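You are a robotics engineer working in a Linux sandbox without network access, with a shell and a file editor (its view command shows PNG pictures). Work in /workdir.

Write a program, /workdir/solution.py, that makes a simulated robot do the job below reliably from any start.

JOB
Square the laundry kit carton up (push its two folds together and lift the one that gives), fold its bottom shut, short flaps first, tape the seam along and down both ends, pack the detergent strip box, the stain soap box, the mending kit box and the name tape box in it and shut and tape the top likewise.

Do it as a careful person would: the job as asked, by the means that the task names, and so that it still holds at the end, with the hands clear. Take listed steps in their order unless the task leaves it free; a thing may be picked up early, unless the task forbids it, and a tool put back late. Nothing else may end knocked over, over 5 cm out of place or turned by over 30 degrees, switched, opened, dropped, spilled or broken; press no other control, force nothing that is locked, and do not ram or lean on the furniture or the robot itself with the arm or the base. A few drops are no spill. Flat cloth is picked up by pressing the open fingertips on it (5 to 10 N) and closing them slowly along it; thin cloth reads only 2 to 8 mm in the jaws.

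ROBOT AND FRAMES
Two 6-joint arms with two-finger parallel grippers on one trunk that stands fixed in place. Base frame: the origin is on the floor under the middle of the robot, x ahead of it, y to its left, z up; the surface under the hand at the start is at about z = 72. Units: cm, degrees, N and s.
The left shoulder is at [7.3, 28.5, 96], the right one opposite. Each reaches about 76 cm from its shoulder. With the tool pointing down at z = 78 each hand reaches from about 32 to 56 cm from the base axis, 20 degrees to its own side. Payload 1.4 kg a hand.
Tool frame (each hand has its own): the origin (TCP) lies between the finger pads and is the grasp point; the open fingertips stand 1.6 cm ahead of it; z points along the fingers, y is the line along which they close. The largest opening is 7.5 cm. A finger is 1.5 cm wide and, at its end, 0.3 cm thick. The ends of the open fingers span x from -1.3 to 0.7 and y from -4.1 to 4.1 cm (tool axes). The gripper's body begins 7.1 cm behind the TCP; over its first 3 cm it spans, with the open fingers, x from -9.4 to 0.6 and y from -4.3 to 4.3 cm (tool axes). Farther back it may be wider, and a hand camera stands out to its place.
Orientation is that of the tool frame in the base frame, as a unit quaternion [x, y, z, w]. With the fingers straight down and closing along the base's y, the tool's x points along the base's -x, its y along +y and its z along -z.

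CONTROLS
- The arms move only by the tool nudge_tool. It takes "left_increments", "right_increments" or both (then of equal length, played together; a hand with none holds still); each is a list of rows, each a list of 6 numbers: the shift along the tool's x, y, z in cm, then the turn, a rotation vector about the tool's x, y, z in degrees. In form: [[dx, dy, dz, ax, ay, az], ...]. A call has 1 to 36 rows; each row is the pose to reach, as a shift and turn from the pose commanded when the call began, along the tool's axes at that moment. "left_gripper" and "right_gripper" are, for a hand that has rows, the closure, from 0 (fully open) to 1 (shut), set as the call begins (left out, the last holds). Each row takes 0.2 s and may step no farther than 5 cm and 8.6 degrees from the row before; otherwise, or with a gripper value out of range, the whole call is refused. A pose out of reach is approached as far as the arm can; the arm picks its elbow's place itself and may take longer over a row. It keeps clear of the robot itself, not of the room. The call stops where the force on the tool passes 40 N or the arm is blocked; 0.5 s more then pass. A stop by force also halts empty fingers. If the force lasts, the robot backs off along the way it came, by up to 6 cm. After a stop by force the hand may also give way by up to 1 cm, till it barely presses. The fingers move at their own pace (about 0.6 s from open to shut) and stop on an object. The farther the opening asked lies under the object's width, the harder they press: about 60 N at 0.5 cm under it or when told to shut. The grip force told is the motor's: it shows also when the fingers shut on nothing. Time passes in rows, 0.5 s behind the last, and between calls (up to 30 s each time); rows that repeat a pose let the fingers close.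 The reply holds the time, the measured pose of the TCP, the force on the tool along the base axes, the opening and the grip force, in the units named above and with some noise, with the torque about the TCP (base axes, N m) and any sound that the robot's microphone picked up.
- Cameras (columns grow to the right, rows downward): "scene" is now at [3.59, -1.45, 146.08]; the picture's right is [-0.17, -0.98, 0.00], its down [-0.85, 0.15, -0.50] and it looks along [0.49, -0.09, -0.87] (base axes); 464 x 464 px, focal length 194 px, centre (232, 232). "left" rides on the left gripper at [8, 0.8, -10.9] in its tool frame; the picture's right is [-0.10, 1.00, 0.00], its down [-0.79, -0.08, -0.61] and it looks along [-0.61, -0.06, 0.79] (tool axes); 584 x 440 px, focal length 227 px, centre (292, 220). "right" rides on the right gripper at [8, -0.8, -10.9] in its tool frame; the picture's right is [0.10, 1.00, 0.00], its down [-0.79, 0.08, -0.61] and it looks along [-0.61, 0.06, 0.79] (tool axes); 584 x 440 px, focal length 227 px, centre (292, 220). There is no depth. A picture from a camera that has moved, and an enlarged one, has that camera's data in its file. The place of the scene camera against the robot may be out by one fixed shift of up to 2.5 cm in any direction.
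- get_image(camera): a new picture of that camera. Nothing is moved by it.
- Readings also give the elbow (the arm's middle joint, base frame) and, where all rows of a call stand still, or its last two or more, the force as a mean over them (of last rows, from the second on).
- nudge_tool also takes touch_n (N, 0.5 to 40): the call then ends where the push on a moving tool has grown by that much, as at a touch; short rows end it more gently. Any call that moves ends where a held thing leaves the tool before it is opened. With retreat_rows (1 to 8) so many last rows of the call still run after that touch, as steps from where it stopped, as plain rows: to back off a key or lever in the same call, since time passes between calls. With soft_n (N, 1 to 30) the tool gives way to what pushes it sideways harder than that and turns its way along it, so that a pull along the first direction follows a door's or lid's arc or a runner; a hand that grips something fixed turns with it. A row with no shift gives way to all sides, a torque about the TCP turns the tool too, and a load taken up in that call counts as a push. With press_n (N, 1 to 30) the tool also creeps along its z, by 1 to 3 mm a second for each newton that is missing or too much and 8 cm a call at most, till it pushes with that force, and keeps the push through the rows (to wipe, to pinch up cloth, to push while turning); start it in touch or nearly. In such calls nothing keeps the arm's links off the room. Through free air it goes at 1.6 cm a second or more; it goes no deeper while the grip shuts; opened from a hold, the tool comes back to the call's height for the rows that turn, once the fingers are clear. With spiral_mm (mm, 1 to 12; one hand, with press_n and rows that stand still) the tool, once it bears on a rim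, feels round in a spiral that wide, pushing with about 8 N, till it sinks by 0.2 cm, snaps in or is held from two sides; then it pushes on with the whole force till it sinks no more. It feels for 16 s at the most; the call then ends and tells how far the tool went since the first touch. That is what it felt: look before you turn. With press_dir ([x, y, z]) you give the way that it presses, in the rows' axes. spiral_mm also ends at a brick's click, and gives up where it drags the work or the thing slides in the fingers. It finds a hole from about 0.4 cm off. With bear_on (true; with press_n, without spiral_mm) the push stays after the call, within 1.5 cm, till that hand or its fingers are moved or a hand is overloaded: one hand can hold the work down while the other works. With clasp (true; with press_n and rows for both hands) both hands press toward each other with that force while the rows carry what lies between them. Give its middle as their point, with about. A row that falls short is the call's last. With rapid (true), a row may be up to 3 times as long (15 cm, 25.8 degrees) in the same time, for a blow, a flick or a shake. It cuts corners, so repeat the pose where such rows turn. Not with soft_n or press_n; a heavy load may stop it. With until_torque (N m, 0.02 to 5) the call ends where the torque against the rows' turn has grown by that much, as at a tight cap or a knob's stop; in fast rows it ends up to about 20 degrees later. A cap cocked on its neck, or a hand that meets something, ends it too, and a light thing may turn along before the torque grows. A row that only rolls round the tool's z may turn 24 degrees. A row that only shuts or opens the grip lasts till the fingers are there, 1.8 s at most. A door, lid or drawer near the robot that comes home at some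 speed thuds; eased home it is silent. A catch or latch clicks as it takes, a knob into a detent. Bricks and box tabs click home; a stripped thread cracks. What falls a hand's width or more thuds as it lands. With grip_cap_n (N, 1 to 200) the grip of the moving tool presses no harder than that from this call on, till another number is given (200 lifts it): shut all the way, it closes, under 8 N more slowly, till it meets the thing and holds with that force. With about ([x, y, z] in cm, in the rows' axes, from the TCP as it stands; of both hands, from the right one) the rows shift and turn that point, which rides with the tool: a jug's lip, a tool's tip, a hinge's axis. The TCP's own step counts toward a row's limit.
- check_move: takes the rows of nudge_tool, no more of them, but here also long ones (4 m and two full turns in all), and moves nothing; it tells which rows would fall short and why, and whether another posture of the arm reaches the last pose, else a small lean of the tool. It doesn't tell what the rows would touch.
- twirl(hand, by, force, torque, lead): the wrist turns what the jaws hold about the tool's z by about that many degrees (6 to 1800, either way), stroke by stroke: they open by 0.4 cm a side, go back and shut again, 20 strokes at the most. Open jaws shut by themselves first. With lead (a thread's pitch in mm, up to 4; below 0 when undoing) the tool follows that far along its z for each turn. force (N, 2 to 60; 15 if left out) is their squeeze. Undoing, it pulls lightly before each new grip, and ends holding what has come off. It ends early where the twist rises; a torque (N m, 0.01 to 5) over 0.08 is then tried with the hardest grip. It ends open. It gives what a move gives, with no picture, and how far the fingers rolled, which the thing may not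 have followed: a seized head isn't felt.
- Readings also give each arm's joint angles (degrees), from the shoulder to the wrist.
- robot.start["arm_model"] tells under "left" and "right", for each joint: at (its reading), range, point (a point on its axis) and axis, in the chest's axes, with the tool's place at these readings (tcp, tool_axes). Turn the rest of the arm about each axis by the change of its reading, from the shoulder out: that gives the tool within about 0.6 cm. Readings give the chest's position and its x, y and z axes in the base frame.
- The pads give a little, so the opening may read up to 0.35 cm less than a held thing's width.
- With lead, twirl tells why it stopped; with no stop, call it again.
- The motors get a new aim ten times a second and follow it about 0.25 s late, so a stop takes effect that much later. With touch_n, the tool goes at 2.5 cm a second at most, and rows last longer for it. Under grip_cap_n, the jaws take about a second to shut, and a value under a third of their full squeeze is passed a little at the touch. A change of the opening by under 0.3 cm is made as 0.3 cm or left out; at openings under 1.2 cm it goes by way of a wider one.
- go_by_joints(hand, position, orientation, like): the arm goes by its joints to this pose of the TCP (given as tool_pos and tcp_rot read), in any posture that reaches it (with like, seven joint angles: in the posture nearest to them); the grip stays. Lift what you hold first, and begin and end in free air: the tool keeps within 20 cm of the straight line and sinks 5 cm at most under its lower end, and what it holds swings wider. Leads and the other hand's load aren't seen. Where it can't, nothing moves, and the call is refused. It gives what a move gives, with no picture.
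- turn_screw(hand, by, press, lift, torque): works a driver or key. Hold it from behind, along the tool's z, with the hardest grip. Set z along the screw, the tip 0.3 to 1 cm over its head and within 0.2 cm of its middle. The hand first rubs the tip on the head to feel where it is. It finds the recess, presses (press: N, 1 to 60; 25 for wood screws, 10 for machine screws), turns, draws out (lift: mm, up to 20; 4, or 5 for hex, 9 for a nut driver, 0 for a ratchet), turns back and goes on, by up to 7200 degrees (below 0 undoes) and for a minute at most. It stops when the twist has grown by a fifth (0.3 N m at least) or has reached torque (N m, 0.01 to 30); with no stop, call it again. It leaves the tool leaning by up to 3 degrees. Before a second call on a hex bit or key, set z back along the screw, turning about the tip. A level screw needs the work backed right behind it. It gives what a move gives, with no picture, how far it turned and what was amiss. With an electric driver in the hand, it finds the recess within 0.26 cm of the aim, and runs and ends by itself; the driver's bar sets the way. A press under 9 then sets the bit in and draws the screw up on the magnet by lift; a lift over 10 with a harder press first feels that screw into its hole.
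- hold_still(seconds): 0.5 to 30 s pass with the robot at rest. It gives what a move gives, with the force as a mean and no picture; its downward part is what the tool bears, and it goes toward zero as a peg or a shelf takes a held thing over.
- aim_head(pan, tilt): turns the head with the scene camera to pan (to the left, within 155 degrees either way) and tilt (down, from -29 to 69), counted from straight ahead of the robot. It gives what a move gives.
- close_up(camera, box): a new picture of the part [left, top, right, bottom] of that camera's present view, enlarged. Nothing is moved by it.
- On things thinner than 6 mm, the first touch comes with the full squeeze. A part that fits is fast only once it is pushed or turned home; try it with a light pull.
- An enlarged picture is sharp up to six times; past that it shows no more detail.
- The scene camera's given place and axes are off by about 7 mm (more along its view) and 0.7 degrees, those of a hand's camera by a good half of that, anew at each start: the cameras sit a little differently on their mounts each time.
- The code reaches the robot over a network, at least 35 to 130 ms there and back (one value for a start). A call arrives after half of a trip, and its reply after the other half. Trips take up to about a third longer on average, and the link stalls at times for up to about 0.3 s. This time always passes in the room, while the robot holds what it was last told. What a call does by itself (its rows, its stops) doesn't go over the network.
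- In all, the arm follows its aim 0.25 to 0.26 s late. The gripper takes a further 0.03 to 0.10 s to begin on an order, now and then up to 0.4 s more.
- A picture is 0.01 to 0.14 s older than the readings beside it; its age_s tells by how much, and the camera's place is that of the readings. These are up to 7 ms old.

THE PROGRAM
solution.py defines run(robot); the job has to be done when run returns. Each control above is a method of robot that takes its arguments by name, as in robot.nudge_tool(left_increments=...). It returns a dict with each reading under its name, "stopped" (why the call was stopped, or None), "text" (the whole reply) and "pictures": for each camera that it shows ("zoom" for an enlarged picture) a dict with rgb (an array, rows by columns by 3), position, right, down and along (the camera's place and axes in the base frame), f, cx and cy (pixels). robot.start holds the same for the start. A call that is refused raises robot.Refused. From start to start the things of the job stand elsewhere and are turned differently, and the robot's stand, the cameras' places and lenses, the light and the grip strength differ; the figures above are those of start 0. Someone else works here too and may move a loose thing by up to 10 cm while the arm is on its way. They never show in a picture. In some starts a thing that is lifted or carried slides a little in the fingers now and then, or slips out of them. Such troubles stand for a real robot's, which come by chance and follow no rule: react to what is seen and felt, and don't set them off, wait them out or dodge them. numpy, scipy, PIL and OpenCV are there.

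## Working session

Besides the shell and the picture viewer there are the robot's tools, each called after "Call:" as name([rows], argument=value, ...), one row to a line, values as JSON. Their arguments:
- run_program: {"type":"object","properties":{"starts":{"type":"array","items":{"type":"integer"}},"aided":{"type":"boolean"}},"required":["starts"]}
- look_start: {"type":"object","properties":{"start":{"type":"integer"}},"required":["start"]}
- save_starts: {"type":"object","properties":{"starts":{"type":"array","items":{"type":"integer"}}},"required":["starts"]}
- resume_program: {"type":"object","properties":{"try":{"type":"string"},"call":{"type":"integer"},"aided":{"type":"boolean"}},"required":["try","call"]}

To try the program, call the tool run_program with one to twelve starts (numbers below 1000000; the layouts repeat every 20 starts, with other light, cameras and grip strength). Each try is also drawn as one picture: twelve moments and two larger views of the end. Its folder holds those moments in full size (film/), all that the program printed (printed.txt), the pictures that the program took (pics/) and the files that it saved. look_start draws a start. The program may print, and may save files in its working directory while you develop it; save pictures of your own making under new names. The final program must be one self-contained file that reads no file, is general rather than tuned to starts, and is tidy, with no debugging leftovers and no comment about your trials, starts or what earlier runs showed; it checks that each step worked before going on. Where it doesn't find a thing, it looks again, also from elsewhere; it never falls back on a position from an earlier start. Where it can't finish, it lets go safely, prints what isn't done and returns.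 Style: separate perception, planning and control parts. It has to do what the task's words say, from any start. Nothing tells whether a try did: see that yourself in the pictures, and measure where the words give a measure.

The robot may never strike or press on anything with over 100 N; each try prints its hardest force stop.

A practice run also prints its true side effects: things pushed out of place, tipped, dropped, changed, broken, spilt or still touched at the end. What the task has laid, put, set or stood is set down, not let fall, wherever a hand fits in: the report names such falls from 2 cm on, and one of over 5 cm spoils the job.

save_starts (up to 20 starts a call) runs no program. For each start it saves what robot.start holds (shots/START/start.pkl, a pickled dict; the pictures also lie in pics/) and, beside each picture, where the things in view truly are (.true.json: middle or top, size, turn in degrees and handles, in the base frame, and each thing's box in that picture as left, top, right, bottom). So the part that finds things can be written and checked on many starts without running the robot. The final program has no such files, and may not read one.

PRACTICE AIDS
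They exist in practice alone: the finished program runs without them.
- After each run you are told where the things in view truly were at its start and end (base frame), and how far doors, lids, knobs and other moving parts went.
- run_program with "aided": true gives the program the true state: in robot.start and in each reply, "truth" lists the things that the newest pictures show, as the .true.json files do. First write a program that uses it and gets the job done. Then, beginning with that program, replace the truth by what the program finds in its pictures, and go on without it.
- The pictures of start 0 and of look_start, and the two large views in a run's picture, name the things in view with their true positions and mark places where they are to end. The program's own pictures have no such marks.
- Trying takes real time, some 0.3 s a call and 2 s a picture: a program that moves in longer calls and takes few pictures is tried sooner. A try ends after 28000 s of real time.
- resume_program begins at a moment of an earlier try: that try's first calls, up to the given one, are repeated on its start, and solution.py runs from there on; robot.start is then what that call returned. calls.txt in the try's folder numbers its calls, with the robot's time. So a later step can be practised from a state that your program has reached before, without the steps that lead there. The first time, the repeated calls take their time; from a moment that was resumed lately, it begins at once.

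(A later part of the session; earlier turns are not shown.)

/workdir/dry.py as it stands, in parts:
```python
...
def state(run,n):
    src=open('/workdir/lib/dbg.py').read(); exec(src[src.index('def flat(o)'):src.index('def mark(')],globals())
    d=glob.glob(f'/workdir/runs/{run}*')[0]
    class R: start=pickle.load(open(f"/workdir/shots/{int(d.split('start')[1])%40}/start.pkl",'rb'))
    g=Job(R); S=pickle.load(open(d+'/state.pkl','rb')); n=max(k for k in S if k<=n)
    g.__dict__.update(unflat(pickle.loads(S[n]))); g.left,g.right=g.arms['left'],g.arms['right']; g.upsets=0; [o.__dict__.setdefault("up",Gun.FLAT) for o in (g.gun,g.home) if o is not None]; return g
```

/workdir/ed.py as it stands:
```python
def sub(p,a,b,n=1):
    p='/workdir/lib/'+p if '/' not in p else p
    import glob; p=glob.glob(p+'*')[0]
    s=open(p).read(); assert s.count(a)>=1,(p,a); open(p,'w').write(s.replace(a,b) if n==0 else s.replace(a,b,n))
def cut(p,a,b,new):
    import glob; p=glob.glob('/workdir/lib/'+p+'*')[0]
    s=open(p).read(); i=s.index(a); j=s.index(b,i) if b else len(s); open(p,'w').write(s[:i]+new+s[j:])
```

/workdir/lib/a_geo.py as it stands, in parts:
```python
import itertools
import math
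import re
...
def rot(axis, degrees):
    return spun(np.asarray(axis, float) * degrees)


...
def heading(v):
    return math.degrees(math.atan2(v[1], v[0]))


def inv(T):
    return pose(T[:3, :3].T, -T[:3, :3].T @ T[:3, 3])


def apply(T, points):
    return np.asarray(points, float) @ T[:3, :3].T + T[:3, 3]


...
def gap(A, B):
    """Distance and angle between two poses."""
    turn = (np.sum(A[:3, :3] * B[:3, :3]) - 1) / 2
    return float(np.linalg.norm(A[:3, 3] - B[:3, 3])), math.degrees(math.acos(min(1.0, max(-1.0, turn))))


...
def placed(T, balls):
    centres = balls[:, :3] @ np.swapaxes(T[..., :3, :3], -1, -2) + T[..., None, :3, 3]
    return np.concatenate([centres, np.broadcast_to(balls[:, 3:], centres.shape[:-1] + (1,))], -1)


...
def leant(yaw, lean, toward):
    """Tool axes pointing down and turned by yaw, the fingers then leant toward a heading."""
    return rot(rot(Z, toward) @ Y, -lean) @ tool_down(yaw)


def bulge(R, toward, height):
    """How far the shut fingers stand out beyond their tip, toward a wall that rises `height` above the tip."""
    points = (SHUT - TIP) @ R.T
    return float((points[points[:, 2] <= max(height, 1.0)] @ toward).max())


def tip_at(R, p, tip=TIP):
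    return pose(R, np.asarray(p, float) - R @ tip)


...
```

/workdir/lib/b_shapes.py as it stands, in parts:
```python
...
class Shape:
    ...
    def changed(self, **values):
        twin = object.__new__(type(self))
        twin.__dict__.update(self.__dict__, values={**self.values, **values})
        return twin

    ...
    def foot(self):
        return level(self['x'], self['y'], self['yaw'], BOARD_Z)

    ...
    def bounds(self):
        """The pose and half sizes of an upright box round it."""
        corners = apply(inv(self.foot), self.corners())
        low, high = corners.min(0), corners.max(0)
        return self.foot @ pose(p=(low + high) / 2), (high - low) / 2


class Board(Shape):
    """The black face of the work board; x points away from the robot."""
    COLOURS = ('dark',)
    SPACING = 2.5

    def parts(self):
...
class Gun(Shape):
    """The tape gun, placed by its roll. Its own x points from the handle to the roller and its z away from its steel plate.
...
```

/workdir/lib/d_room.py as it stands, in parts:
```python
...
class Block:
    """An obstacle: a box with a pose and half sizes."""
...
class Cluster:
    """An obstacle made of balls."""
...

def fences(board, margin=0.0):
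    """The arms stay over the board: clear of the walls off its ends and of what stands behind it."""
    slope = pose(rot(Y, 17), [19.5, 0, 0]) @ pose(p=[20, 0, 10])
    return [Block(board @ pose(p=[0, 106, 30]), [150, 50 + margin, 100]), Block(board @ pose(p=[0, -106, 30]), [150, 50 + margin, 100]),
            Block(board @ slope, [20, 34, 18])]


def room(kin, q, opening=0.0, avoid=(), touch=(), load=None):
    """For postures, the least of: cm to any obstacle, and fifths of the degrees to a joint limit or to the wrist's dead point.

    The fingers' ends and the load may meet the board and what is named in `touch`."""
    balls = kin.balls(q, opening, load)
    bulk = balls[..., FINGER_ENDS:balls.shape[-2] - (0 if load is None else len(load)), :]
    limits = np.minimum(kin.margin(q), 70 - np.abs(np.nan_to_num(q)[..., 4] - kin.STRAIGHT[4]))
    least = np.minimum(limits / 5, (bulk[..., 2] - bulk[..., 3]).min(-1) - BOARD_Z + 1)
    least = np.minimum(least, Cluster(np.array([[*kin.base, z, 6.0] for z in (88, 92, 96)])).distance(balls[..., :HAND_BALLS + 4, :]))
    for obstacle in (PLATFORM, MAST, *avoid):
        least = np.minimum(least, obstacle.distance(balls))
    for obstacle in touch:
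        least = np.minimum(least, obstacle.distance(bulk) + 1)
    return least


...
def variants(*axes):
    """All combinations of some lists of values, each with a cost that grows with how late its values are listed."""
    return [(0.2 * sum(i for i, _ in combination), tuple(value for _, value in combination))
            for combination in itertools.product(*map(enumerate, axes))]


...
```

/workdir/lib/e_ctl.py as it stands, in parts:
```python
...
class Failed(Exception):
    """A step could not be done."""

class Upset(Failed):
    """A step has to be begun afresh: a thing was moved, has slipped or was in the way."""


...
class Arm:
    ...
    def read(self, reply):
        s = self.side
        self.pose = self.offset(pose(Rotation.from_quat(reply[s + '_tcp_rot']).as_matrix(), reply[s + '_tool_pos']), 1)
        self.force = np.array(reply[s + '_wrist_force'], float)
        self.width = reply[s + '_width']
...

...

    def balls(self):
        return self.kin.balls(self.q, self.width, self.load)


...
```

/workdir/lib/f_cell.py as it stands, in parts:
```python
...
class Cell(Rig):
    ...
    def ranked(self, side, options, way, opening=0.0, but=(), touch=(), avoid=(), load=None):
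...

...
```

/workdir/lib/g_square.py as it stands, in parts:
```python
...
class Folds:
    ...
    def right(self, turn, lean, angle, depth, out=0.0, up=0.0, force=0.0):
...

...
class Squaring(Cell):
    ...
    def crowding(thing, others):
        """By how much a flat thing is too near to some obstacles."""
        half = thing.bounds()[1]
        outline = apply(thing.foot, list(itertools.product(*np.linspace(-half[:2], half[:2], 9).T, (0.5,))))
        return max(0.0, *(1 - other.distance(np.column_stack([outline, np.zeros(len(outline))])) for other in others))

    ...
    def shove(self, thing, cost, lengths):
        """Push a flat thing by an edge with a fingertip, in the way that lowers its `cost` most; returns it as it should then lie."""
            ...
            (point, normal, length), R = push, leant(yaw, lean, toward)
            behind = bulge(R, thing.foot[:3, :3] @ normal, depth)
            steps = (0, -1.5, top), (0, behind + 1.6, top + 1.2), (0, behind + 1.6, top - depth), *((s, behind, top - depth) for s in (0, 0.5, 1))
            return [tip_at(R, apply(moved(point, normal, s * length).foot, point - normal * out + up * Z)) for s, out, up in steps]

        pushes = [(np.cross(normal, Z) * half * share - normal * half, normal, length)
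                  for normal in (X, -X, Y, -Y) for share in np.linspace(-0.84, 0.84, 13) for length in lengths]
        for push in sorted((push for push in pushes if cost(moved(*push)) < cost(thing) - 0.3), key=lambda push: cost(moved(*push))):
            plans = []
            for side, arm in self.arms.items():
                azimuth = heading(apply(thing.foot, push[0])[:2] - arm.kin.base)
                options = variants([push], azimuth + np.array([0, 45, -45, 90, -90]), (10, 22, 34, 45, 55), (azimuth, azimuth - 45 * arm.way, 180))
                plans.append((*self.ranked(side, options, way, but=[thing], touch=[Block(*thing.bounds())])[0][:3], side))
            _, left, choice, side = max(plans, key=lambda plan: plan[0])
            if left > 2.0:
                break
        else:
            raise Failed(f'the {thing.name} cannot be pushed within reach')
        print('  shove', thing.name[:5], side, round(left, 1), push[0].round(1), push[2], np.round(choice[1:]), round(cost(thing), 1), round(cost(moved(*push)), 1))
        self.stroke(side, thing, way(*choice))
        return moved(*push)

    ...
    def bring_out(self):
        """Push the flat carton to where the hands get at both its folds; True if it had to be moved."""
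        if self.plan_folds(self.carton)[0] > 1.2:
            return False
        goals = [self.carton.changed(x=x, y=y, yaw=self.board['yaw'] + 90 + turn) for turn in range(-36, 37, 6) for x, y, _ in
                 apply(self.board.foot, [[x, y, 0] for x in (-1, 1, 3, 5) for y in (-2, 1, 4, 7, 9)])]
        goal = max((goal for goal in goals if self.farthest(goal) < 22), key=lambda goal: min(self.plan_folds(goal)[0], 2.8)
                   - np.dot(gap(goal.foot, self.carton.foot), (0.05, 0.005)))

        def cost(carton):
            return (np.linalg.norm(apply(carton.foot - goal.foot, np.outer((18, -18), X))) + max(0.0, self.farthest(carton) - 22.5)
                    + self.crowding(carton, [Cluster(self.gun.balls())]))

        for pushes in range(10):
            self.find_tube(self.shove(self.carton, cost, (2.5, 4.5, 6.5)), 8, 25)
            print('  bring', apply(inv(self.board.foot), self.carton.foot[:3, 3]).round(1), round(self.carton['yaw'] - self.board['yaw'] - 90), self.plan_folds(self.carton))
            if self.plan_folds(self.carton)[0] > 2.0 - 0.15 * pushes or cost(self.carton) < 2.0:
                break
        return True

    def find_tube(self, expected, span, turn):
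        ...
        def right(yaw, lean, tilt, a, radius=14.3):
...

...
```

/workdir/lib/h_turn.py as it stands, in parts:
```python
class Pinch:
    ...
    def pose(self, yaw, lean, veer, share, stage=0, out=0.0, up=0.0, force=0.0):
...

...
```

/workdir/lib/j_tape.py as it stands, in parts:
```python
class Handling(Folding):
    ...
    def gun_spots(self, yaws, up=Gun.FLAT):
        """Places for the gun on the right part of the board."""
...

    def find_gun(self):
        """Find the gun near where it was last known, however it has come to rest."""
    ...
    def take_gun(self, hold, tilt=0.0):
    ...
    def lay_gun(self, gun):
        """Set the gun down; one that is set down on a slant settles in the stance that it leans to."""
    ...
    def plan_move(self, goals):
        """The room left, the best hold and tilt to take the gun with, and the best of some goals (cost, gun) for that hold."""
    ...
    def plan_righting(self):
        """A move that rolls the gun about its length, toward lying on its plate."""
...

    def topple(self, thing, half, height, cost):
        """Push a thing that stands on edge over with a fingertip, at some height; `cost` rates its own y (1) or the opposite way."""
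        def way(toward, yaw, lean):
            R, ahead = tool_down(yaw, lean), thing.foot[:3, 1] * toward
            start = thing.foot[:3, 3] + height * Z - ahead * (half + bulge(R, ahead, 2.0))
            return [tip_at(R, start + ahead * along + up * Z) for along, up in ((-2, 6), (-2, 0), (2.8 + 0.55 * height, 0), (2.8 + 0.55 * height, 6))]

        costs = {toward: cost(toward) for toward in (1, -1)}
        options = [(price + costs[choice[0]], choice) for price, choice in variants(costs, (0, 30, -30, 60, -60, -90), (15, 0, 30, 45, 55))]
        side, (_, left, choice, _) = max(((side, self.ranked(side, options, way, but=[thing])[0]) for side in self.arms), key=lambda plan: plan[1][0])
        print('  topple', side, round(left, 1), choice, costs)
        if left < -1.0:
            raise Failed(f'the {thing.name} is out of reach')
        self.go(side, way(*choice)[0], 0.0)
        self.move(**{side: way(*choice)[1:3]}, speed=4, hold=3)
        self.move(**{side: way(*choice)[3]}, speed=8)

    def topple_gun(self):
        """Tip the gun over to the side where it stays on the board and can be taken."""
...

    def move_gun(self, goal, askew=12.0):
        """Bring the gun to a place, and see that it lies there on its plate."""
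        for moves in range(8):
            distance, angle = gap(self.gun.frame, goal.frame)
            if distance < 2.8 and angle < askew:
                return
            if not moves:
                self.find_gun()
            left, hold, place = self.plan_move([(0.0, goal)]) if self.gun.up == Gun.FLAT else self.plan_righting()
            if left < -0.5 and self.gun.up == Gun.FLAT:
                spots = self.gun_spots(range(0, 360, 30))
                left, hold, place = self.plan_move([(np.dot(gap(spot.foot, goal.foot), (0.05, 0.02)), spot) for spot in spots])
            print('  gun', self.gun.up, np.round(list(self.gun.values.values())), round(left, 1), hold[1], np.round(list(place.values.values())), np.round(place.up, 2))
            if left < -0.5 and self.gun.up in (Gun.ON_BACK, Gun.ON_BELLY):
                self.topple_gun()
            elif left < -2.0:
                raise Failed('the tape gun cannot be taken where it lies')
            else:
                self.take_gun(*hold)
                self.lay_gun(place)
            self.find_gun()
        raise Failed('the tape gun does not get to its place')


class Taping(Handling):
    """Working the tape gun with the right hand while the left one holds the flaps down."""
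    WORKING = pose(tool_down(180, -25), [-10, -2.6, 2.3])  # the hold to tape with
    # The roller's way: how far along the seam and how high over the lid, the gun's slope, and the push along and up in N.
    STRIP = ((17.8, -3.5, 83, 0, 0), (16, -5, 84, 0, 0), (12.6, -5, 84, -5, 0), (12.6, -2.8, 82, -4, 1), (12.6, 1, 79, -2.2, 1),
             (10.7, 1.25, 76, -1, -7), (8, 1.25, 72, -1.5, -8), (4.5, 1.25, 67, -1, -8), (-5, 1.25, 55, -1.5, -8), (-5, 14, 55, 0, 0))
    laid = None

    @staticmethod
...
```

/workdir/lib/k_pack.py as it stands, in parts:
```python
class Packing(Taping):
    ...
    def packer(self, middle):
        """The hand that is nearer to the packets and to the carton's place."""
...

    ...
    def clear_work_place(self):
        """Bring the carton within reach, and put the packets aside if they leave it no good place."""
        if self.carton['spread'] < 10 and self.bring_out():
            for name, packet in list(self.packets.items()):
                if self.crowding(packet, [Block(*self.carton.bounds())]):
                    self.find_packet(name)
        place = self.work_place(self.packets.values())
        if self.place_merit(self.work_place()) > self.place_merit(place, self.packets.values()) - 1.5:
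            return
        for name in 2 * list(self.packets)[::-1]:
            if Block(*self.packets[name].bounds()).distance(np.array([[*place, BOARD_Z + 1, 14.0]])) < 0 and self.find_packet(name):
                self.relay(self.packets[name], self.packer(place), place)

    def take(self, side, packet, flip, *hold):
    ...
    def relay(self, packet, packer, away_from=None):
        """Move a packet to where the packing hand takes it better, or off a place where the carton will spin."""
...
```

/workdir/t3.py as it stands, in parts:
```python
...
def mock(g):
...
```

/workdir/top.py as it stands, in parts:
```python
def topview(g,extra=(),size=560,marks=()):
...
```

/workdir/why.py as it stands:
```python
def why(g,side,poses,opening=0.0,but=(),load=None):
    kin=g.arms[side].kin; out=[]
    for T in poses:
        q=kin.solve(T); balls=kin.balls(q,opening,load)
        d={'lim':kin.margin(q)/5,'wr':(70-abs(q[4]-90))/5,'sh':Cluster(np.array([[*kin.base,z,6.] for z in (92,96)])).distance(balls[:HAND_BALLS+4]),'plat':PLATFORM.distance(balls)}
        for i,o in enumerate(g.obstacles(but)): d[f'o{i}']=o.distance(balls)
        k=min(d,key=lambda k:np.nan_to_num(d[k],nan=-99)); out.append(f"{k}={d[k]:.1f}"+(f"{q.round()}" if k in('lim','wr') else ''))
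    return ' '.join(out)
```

```bash
cd /workdir; cat > e1.py <<'E'
from ed import *
sub('b_', '''        return self.foot @ pose(p=(low + high) / 2), (high - low) / 2
''', '''        return self.foot @ pose(p=(low + high) / 2), (high - low) / 2

    def edges(self):
        """The squared radius at which it rubs on the board, and where it can be pushed along: (point, direction, height there)."""
        half = self.bounds()[1]
        return half[:2] @ half[:2] / 3.5, [(np.cross(normal, Z) * half * share - normal * half, normal, 2 * half[2])
                                           for normal in (X, -X, Y, -Y) for share in np.linspace(-0.84, 0.84, 13)]
''')
sub('b_', '''    def balls(self):
        return placed(self.frame, self.BALLS)''', '''    def edges(self):
        roll = [(5.45 * out, -out, 5.5) for out in (rot(Z, angle) @ X for angle in (50, 70, 90, 110, 130, 150, 235, 255))]
        handle = [(np.array([x, -2.6 + 1.15 * side, 0]), -side * Y, 4.2) for x in (-9, -12, -15) for side in (1, -1)]
        mirror = np.array([1, self.up[2], 1])
        return 35.0, [(point * mirror, normal * mirror, top) for point, normal, top in roll + handle]

    def balls(self):
        return placed(self.frame, self.BALLS)''')
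cut('d_', 'def fences', 'def room', '''def fences(board, margin=0.0):
    """The arms stay over the board: clear of the walls off its ends and of what stands behind it.

    A margin keeps them farther off the walls; one below zero lets them reach that much farther behind the board."""
    slope = pose(rot(Y, 17), [19.5 - min(margin, 0), 0, 0]) @ pose(p=[20, 0, 10])
    return [Block(board @ pose(p=[0, y, 30]), [150, 50 + max(margin, 0), 100]) for y in (106, -106)] + [Block(board @ slope, [20, 34, 18])]


''')
cut('g_', '        half = thing.bounds()[1]\n        outline', '        return max(0.0, *(1 - other', '''        T, half = thing.bounds()
        outline = apply(T, list(itertools.product(*np.linspace(-half[:2], half[:2], 9).T, (0.5 - half[2],))))
''')
cut('g_', "        half = thing.bounds()[1]\n        top, gyration", "            plans = []", '''        gyration, edges = thing.edges()
        body = Cluster(thing.balls() - [0, 0, 0, 0.8]) if isinstance(thing, Gun) else Block(*thing.bounds())

        def moved(point, normal, _, length):
            lever = np.cross(point, normal)[2]
            advance = length / (1 + lever ** 2 / gyration)
            turn = math.degrees(advance * lever / gyration)
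            x, y, _ = apply(thing.foot, rot(Z, turn / 2) @ normal * advance)
            return thing.changed(x=x, y=y, yaw=thing['yaw'] + turn)

        def way(push, yaw, lean, toward):
            (point, normal, top, length), R = push, leant(yaw, lean, toward)
            depth = min(0.75 * top, 1.6)
            behind = bulge(R, thing.foot[:3, :3] @ normal, depth)
            steps = (0, -1.3, top), (0, behind + 1.6, top + 1.2), (0, behind + 1.6, top - depth), *((s, behind, top - depth) for s in (0, 0.5, 1))
            return [tip_at(R, apply(moved(*push[:3], s * length).foot, point - normal * out + up * Z)) for s, out, up in steps]

        pushes = sorted(((*edge, length) for edge in edges for length in lengths), key=lambda push: cost(moved(*push)))
        for push in (push for push in pushes if cost(moved(*push)) < cost(thing) - 0.3):
''')
sub('g_', "touch=[Block(*thing.bounds())])[0][:3], side))", "touch=[body])[0][:3], side))")
sub('g_', "push[0].round(1), push[2], ", "push[0].round(1), push[3], ")
cut('j_', "    def move_gun(", "class Taping", '''    def shove_gun(self):
        """Push the gun toward where the right hand can take it."""
        def cost(gun):
            ends = apply(gun.frame, [Gun.HANDLE - 5 * X, Gun.MIDDLE * Z])
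            off_board = np.maximum(np.abs(apply(inv(self.board.foot), ends)[:, :2]) - (9, 38), 0).sum()
            off_reach = np.maximum(np.abs(np.linalg.norm(ends[:, :2] - self.right.kin.base, axis=1) - 34) - 8, 0).sum()
            return off_board + 0.6 * off_reach + 0.5 * self.crowding(gun, [Block(T, half + 5) for T, half in [self.carton.bounds()]])

        self.gun = self.shove(self.gun, cost, (3, 6))

    def plan_toward(self, goal):
        """A move of the gun to a goal or, failing that, to where it comes nearer to it."""
        if self.gun.up != Gun.FLAT:
            return self.plan_righting()
        plan = self.plan_move([(0.0, goal)])
        if plan[0] < -0.5:
            return self.plan_move([(np.dot(gap(spot.foot, goal.foot), (0.05, 0.02)), spot) for spot in self.gun_spots(range(0, 360, 30))])
        return plan

    def move_gun(self, goal, askew=12.0):
        """Bring the gun to a place, and see that it lies there on its plate."""
        for moves in range(14):
            distance, angle = gap(self.gun.frame, goal.frame)
            if distance < 2.8 and angle < askew:
                return
            if not moves:
                self.find_gun()
            left, hold, place = self.plan_toward(goal)
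            if left < -0.5:
                self.margin = -3.5
                left, hold, place = self.plan_toward(goal)
            print('  gun', self.gun.up, np.round(list(self.gun.values.values())), round(left, 1), hold[1], np.round(list(place.values.values())), np.round(place.up, 2))
            if left > -0.5:
                self.take_gun(*hold)
                self.lay_gun(place)
            elif self.gun.up in (Gun.ON_BACK, Gun.ON_BELLY):
                self.topple_gun()
            else:
                self.shove_gun()
            self.margin = 0.0
            self.find_gun()
        raise Failed('the tape gun does not get to its place')


''')
sub('m_', "        for side, arm in self.arms.items():\n            arm.busy, arm.astray = False, True\n", "        self.margin = max(self.margin, 0.0)\n        for arm in self.arms.values():\n            arm.busy, arm.astray = False, True\n")
E
python3 e1.py; cat > t4.py <<'E'
exec(open('t3.py').read().split('def dry')[0])
import time
g=state('130_start39',267); mock(g); ims=[]
rack=Gun(40,-33,86); g.carton=g.carton.changed(x=33,y=-3)
for gun in (g.gun,Gun(52,-23,151,Gun.FLIPPED),Gun(52,-30,190),Gun(50,-28,120),Gun(54,-30,250,Gun.FLIPPED),Gun(54,-25,30),Gun(50,-12,180),Gun(24,-28,0),Gun(26,-22,270)):
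    g.gun=gun; print('--',gun.values,gun.up); t=time.time(); seen=[]
    g.find_gun=lambda:seen.append(g.gun)
    def lay(p): g.gun=Gun(p['x'],p['y'],p['yaw'],max(Gun.STANCES,key=lambda up:np.dot(up,p.up)))
    g.lay_gun=lay; g.go=lambda *a,**k:None
    try: g.move_gun(rack)
    except Failed as e: print(e)
    g.margin=0; print(round(time.time()-t,1)); g.gun=gun; ims.append(topview(g,extra=seen[1:3],size=400))
cv2.imwrite('v/m.png',np.vstack([np.hstack(ims[i:i+3]) for i in (0,3,6)]))
E
python3 t4.py 2>&1 | cut -c1-150
```

```text
-- {'x': np.float64(49.1958396483131), 'y': np.float64(-23.28782843223508), 'yaw': np.float64(149.89608404508613)} (0, 0, 1)
  gun (0, 0, 1) [ 49. -23. 150.] -3.2 0 [ 40. -33.  86.] [0 0 1]
  shove tape  right 2.1 [-3.1 -4.5  0. ] 6 [101.  10.  11.] 41.3 27.3
  gun (0, 0, 1) [ 44. -26. 150.] 1.4 0 [ 40 -33  86] [0 0 1]
2.2
-- {'x': 52, 'y': -23, 'yaw': 151} (0, 0, -1)
  gun (0, 0, -1) [ 52 -23 151] -5.8 0 [ 37. -30.  -4.] [ 0.36 -0.9  -0.24]
  shove tape  right 2.9 [ 0.  -5.4  0. ] 6 [59. 22. 14.] 45.5 36.0
  gun (0, 0, -1) [ 49. -28. 151.] -3.4 0 [ 37. -30.  -4.] [ 0.36 -0.9  -0.24]
  shove tape  right 2.9 [-1.9 -5.1  0. ] 6 [51. 22.  6.] 36.0 24.7
  gun (0, 0, -1) [ 45. -32. 151.] 0.9 -12 [ 37. -30.  -4.] [ 0.36 -0.9  -0.24]
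  gun (0.375, -0.927, 0) [ 37. -30.  -4.] -0.0 0 [ 40. -27.  -4.] [ 0.25 -0.62  0.74]
  gun (0, 0, 1) [ 40. -27.  -4.] 2.9 0 [ 40 -33  86] [0 0 1]
9.4
-- {'x': 52, 'y': -30, 'yaw': 190} (0, 0, 1)
  gun (0, 0, 1) [ 52 -30 190] -4.7 0 [ 40. -33.  86.] [0 0 1]
  shove tape  right 3.0 [-3.1 -4.5  0. ] 6 [ 6. 34.  6.] 48.5 41.1
  gun (0, 0, 1) [ 49. -35. 190.] -2.7 0 [ 40. -33.  86.] [0 0 1]
  shove tape  right 2.6 [-3.5  4.2  0. ] 6 [-11.  34.  34.] 41.1 27.7
  gun (0, 0, 1) [ 45. -32. 190.] 1.4 0 [ 40 -33  86] [0 0 1]
4.1
-- {'x': 50, 'y': -28, 'yaw': 120} (0, 0, 1)
  gun (0, 0, 1) [ 50 -28 120] -2.6 0 [ 43. -31.  86.] [0 0 1]
the tape gun cannot be pushed within reach
2.1
-- {'x': 54, 'y': -30, 'yaw': 250} (0, 0, -1)
  gun (0, 0, -1) [ 54 -30 250] -5.5 0 [ 37. -27.  -4.] [ 0.36 -0.9  -0.24]
the tape gun cannot be pushed within reach
3.0
-- {'x': 54, 'y': -25, 'yaw': 30} (0, 0, 1)
  gun (0, 0, 1) [ 54 -25  30] 1.5 -12 [ 40 -33  86] [0 0 1]
0.0
-- {'x': 50, 'y': -12, 'yaw': 180} (0, 0, 1)
  gun (0, 0, 1) [ 50 -12 180] -1.9 0 [ 40. -33.  86.] [0 0 1]
  shove tape  right 2.1 [-4.7  2.7  0. ] 6 [62. 34. 62.] 48.5 33.4
  gun (0, 0, 1) [ 45.  -9. 180.] -2.1 -12 [ 40. -33.  86.] [0 0 1]
  shove tape  right 3.4 [-4.7  2.7  0. ] 3 [23. 45. 68.] 33.4 28.7
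  gun (0, 0, 1) [ 42.  -8. 180.] -3.3 -24 [ 40. -33.  86.] [0 0 1]
  shove tape  left 2.9 [-9.  -3.8  0. ] 6 [-37.  55. -82.] 28.7 25.2
  gun (0, 0, 1) [ 42.  -9. 153.] 0.1 -24 [ 40 -33  86] [0 0 1]
5.7
-- {'x': 24, 'y': -28, 'yaw': 0} (0, 0, 1)
  gun (0, 0, 1) [ 24 -28   0] -2.0 0 [ 40. -33.  86.] [0 0 1]
  shove tape  right 2.5 [-1.9  5.1  0. ] 6 [-66.  10. 180.] 39.8 31.0
  gun (0, 0, 1) [ 26. -34.   0.] 0.4 0 [ 40 -33  86] [0 0 1]
1.7
-- {'x': 26, 'y': -22, 'yaw': 270} (0, 0, 1)
  gun (0, 0, 1) [ 26 -22 270] 0.3 0 [ 40 -33  86] [0 0 1]
0.0
```

```bash
cd /workdir; cat > e1.py <<'E'
from ed import *
cut('g_', "        pushes = sorted(((*edge", "        print('  shove'", '''        pushes, plans = sorted(((*edge, length) for edge in edges for length in lengths), key=lambda push: cost(moved(*push))), []
        for push in (push for push in pushes if cost(moved(*push)) < cost(thing) - 0.3):
            for side, arm in self.arms.items():
                azimuth = heading(apply(thing.foot, push[0])[:2] - arm.kin.base)
                options = variants([push], azimuth + np.array([0, 45, -45, 90, -90]), (10, 22, 34, 45, 55), (azimuth, azimuth - 45 * arm.way, 180))
                merit, left, choice, _ = self.ranked(side, options, way, but=[thing], touch=[body])[0]
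                plans.append((min(left, 2.0) + 0.1 * merit, left, choice, side))
            if max(plan[1] for plan in plans) > 2.0:
                break
        _, left, choice, side = max(plans, key=lambda plan: plan[0], default=(0, -99, None, None))
        if left < -0.5:
            raise Stuck(f'the {thing.name} cannot be pushed within reach')
        push = choice[0]
''')
sub('e_', '''class Upset(Failed):''', '''class Stuck(Failed):
    """No hand can get at a thing in the way that was meant."""


class Upset(Failed):''')
cut('j_', "            if left > -0.5:\n                self.take_gun", "            self.margin = 0.0", '''            try:
                if left < -0.5:
                    self.topple_gun() if self.gun.up in (Gun.ON_BACK, Gun.ON_BELLY) else self.shove_gun()
            except Stuck:
                if left < -3.0:
                    raise
                left = 0.0
            if left >= -0.5:
                self.take_gun(*hold)
                self.lay_gun(place)
''')
sub('j_', "raise Failed(f'the {thing.name} is out of reach')", "raise Stuck(f'the {thing.name} is out of reach')")
sub('g_', '''        for pushes in range(10):
            self.find_tube(self.shove(self.carton, cost, (2.5, 4.5, 6.5)), 8, 25)
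''', '''        for pushes in range(10):
            try:
                self.find_tube(self.shove(self.carton, cost, (2.5, 4.5, 6.5)), 8, 25)
            except Stuck:
                break
''')
sub('k_', '''                self.relay(self.packets[name], self.packer(place), place)
''', '''                with contextlib.suppress(Stuck):
                    self.relay(self.packets[name], self.packer(place), place)
''')
sub('a_', "import itertools\n", "import contextlib\nimport itertools\n")
E
python3 e1.py; python3 t4.py 2>&1 | cut -c1-150 | sed -n '20,34p'; python3 t3.py "(0,9,10,16,5)" 2>&1 | cut -c1-170 | grep -v "^  bring\|^$" | tail -70; ./mkj x4
```

```text
  gun (0, 0, 1) [ 45. -32. 190.] 1.4 0 [ 40 -33  86] [0 0 1]
4.2
-- {'x': 50, 'y': -28, 'yaw': 120} (0, 0, 1)
  gun (0, 0, 1) [ 50 -28 120] -2.6 0 [ 43. -31.  86.] [0 0 1]
  shove tape  right 0.5 [-1.4 -5.3  0. ] 6 [94. 10.  4.] 34.6 20.5
  gun (0, 0, 1) [ 44. -30. 120.] 1.9 0 [ 40 -33  86] [0 0 1]
2.9
-- {'x': 54, 'y': -30, 'yaw': 250} (0, 0, -1)
  gun (0, 0, -1) [ 54 -30 250] -5.5 0 [ 37. -27.  -4.] [ 0.36 -0.9  -0.24]
the tape gun cannot be pushed within reach
3.0
-- {'x': 54, 'y': -25, 'yaw': 30} (0, 0, 1)
  gun (0, 0, 1) [ 54 -25  30] 1.5 -12 [ 40 -33  86] [0 0 1]
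0.0
-- {'x': 50, 'y': -12, 'yaw': 180} (0, 0, 1)
== 0
  shove carto right 2.5 [-18.6  -8.9   0. ] 4.5 [ 45.  10. 180.] 17.9 12.2
  shove carto right 3.0 [-18.6 -10.7   0. ] 6.5 [ 55.  10. -35.] 12.2 5.0
  relay mendi right -0.1 (0, 1.3, 24, -8) [ 43.   1. -30.]
  relay deter right 3.2 (0, 1.3, 12, 0) [ 55. -20.  60.]
  stand right 1.7 [ 3. 50. -1. 44.] [-90.  34. -15.] 1.5
  place [ 34. -15.] [-6.  12.5] 1.8
  tape [ 34. -15.] -58 3.4 rack [ 24. -45.  41.]
  gun (0, 0, 1) [  8. -53. -47.] 1.2 0 [ 24. -45.  41.] [0 0 1]
[-39:4.0]c[-90:3.8]c[-90:3.8]c
  fill right [ 28. -26.] -35.0 dete 2.3 stai -99.0   relay stain left 1.9 (180, -2.6, 42, 8) [ 54. -13. -30.]
stai 1.8 mend 2.8 name 3.8 
  tape [ 38. -13.] -66 2.2 [-47:0.5]c[-90:0.3]c[-90:4.0]c
  home [ 1.2 19. ]
  gun (0, 0, 1) [ 24. -45.  41.] 0.4 0 [  9. -52. -28.] [0 0 1]
== 9
  shove carto right 2.5 [-18.6  -8.9   0. ] 6.5 [-88.  10. -43.] 13.6 4.9
  shove carto right 3.7 [-18.6 -10.7   0. ] 2.5 [ 61.  10. -29.] 4.9 2.1
  relay mendi right 0.8 (0, 0, 36, 8) [ 62.  -8. -30.]
  stand right 3.1 [ 3. 35. -1. 30.] [-72.  39. -17.] 2.7
  place [ 36. -16.] [-4.5 12.5] 3.4
  tape [ 36. -16.] -58 3.3 rack [ 26. -45.  43.]
  gun (0, 0, 1) [ 11. -54. -45.] 2.2 12 [ 26. -45.  43.] [0 0 1]
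[-39:3.1]c[-90:4.0]c[-90:4.0]c
  fill right [ 30. -27.] -33.0 dete 2.2 stai -99.0   relay stain left 4.4 (0, 1.3, 36, 0) [49. -7.  0.]
stai 2.1 mend 1.6 name 3.8 
  tape [ 39. -13.] -66 2.4 [-47:-0.9][-33:4.0]c[-14:4.0]c[-90:-0.0][-63:4.0]c[-58:4.0]c[-58:-1.7][-41:4.0]c[-18:3.5]c
  home [ 1.2 19. ]
  gun (0, 0, 1) [ 26. -45.  43.] 1.9 0 [ 11. -53. -26.] [0 0 1]
== 10
  shove carto right 3.8 [-18.6 -10.7   0. ] 6.5 [50. 10.  5.] 14.1 7.4
  shove carto left 4.0 [18.6 10.7  0. ] 4.5 [-50.  10. -95.] 7.4 3.8
  shove carto right 2.9 [ 2.6 12.8  0. ] 2.5 [ 83.  34. 180.] 3.8 3.2
  shove carto right 2.8 [-18.6  -7.1   0. ] 2.5 [-29.  34. -29.] 3.2 1.4
  stand right 2.4 [ 3. 35. -1. 44.] [-72.  35. -17.] 0.2
  place [ 35. -17.] [-4.5 10. ] 3.3
  tape [ 35. -17.] -58 3.4 rack [ 27. -44.  44.]
  gun (0, 0, 1) [ 12. -53. -44.] 1.3 0 [ 27. -44.  44.] [0 0 1]
[-39:3.2]c[-90:3.9]c[-90:4.0]c
  fill right [ 31. -25.] -32.0 dete 0.6 stai -99.0   shove stain left 3.0 [ 1.2 -2.6  0. ] 6 [ 61.  55. -29.] 27.8 24.0
stai 0.2 mend 1.9 name 3.8 
  tape [ 39. -12.] -66 2.5 [-47:-0.2][-33:4.0]c[-14:3.9]c[-90:0.5]c[-90:3.0]c
  home [ 1.2 19. ]
  gun (0, 0, 1) [ 27. -44.  44.] 1.4 0 [ 12. -52. -25.] [0 0 1]
== 16
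  stand right 1.8 [-5.5 50.  -1.  44. ] [-72.  36. -10.] 2.0
  place [ 36. -10.] [0.  7.5] 5.4
  tape [ 39. -13.] -58 2.9 rack [ 38. -50.  18.]
  gun (0, 0, 1) [ 42. -49.   2.] 3.9 0 [ 38. -50.  18.] [0 0 1]
[-39:2.1]c[-90:0.5]c[-90:2.8]c
  fill left [35. -7.] -28 dete 1.7 stai 2.4 mend 2.4 name 2.1 
  tape [ 36. -13.] -58 3.6 [-39:3.5]c[-90:2.7]c[-90:4.0]c
  home [0. 0.]
  gun (0, 0, 1) [ 38. -50.  18.] 3.9 0 [ 42. -49.   2.] [0 0 1]
== 5
  stand right 0.8 [ 3. 50. -1. 44.] [-80.  36.  -9.] 3.6
  place [36. -9.] [-4.5 10. ] 3.2
  tape [ 38. -12.] -66 3.0 rack [ 45. -49.  34.]
  gun (0, 0, 1) [ 46. -51.   2.] 2.9 0 [ 45. -49.  34.] [0 0 1]
[-47:-99.0][-33:3.3]c[-14:2.0]c[-90:-2.2][-63:1.8]c[-58:3.1]c[-58:0.8]c
  fill left [37. -6.] -34 dete 1.6 stai 2.4 mend -0.0 name 1.4 
  tape [38. -9.] -66 2.9 [-47:0.6]c[-90:1.0]c[-90:3.0]c
  home [0. 0.]
  gun (0, 0, 1) [ 45. -49.  34.] 3.9 0 [ 46. -51.   2.] [0 0 1]
```

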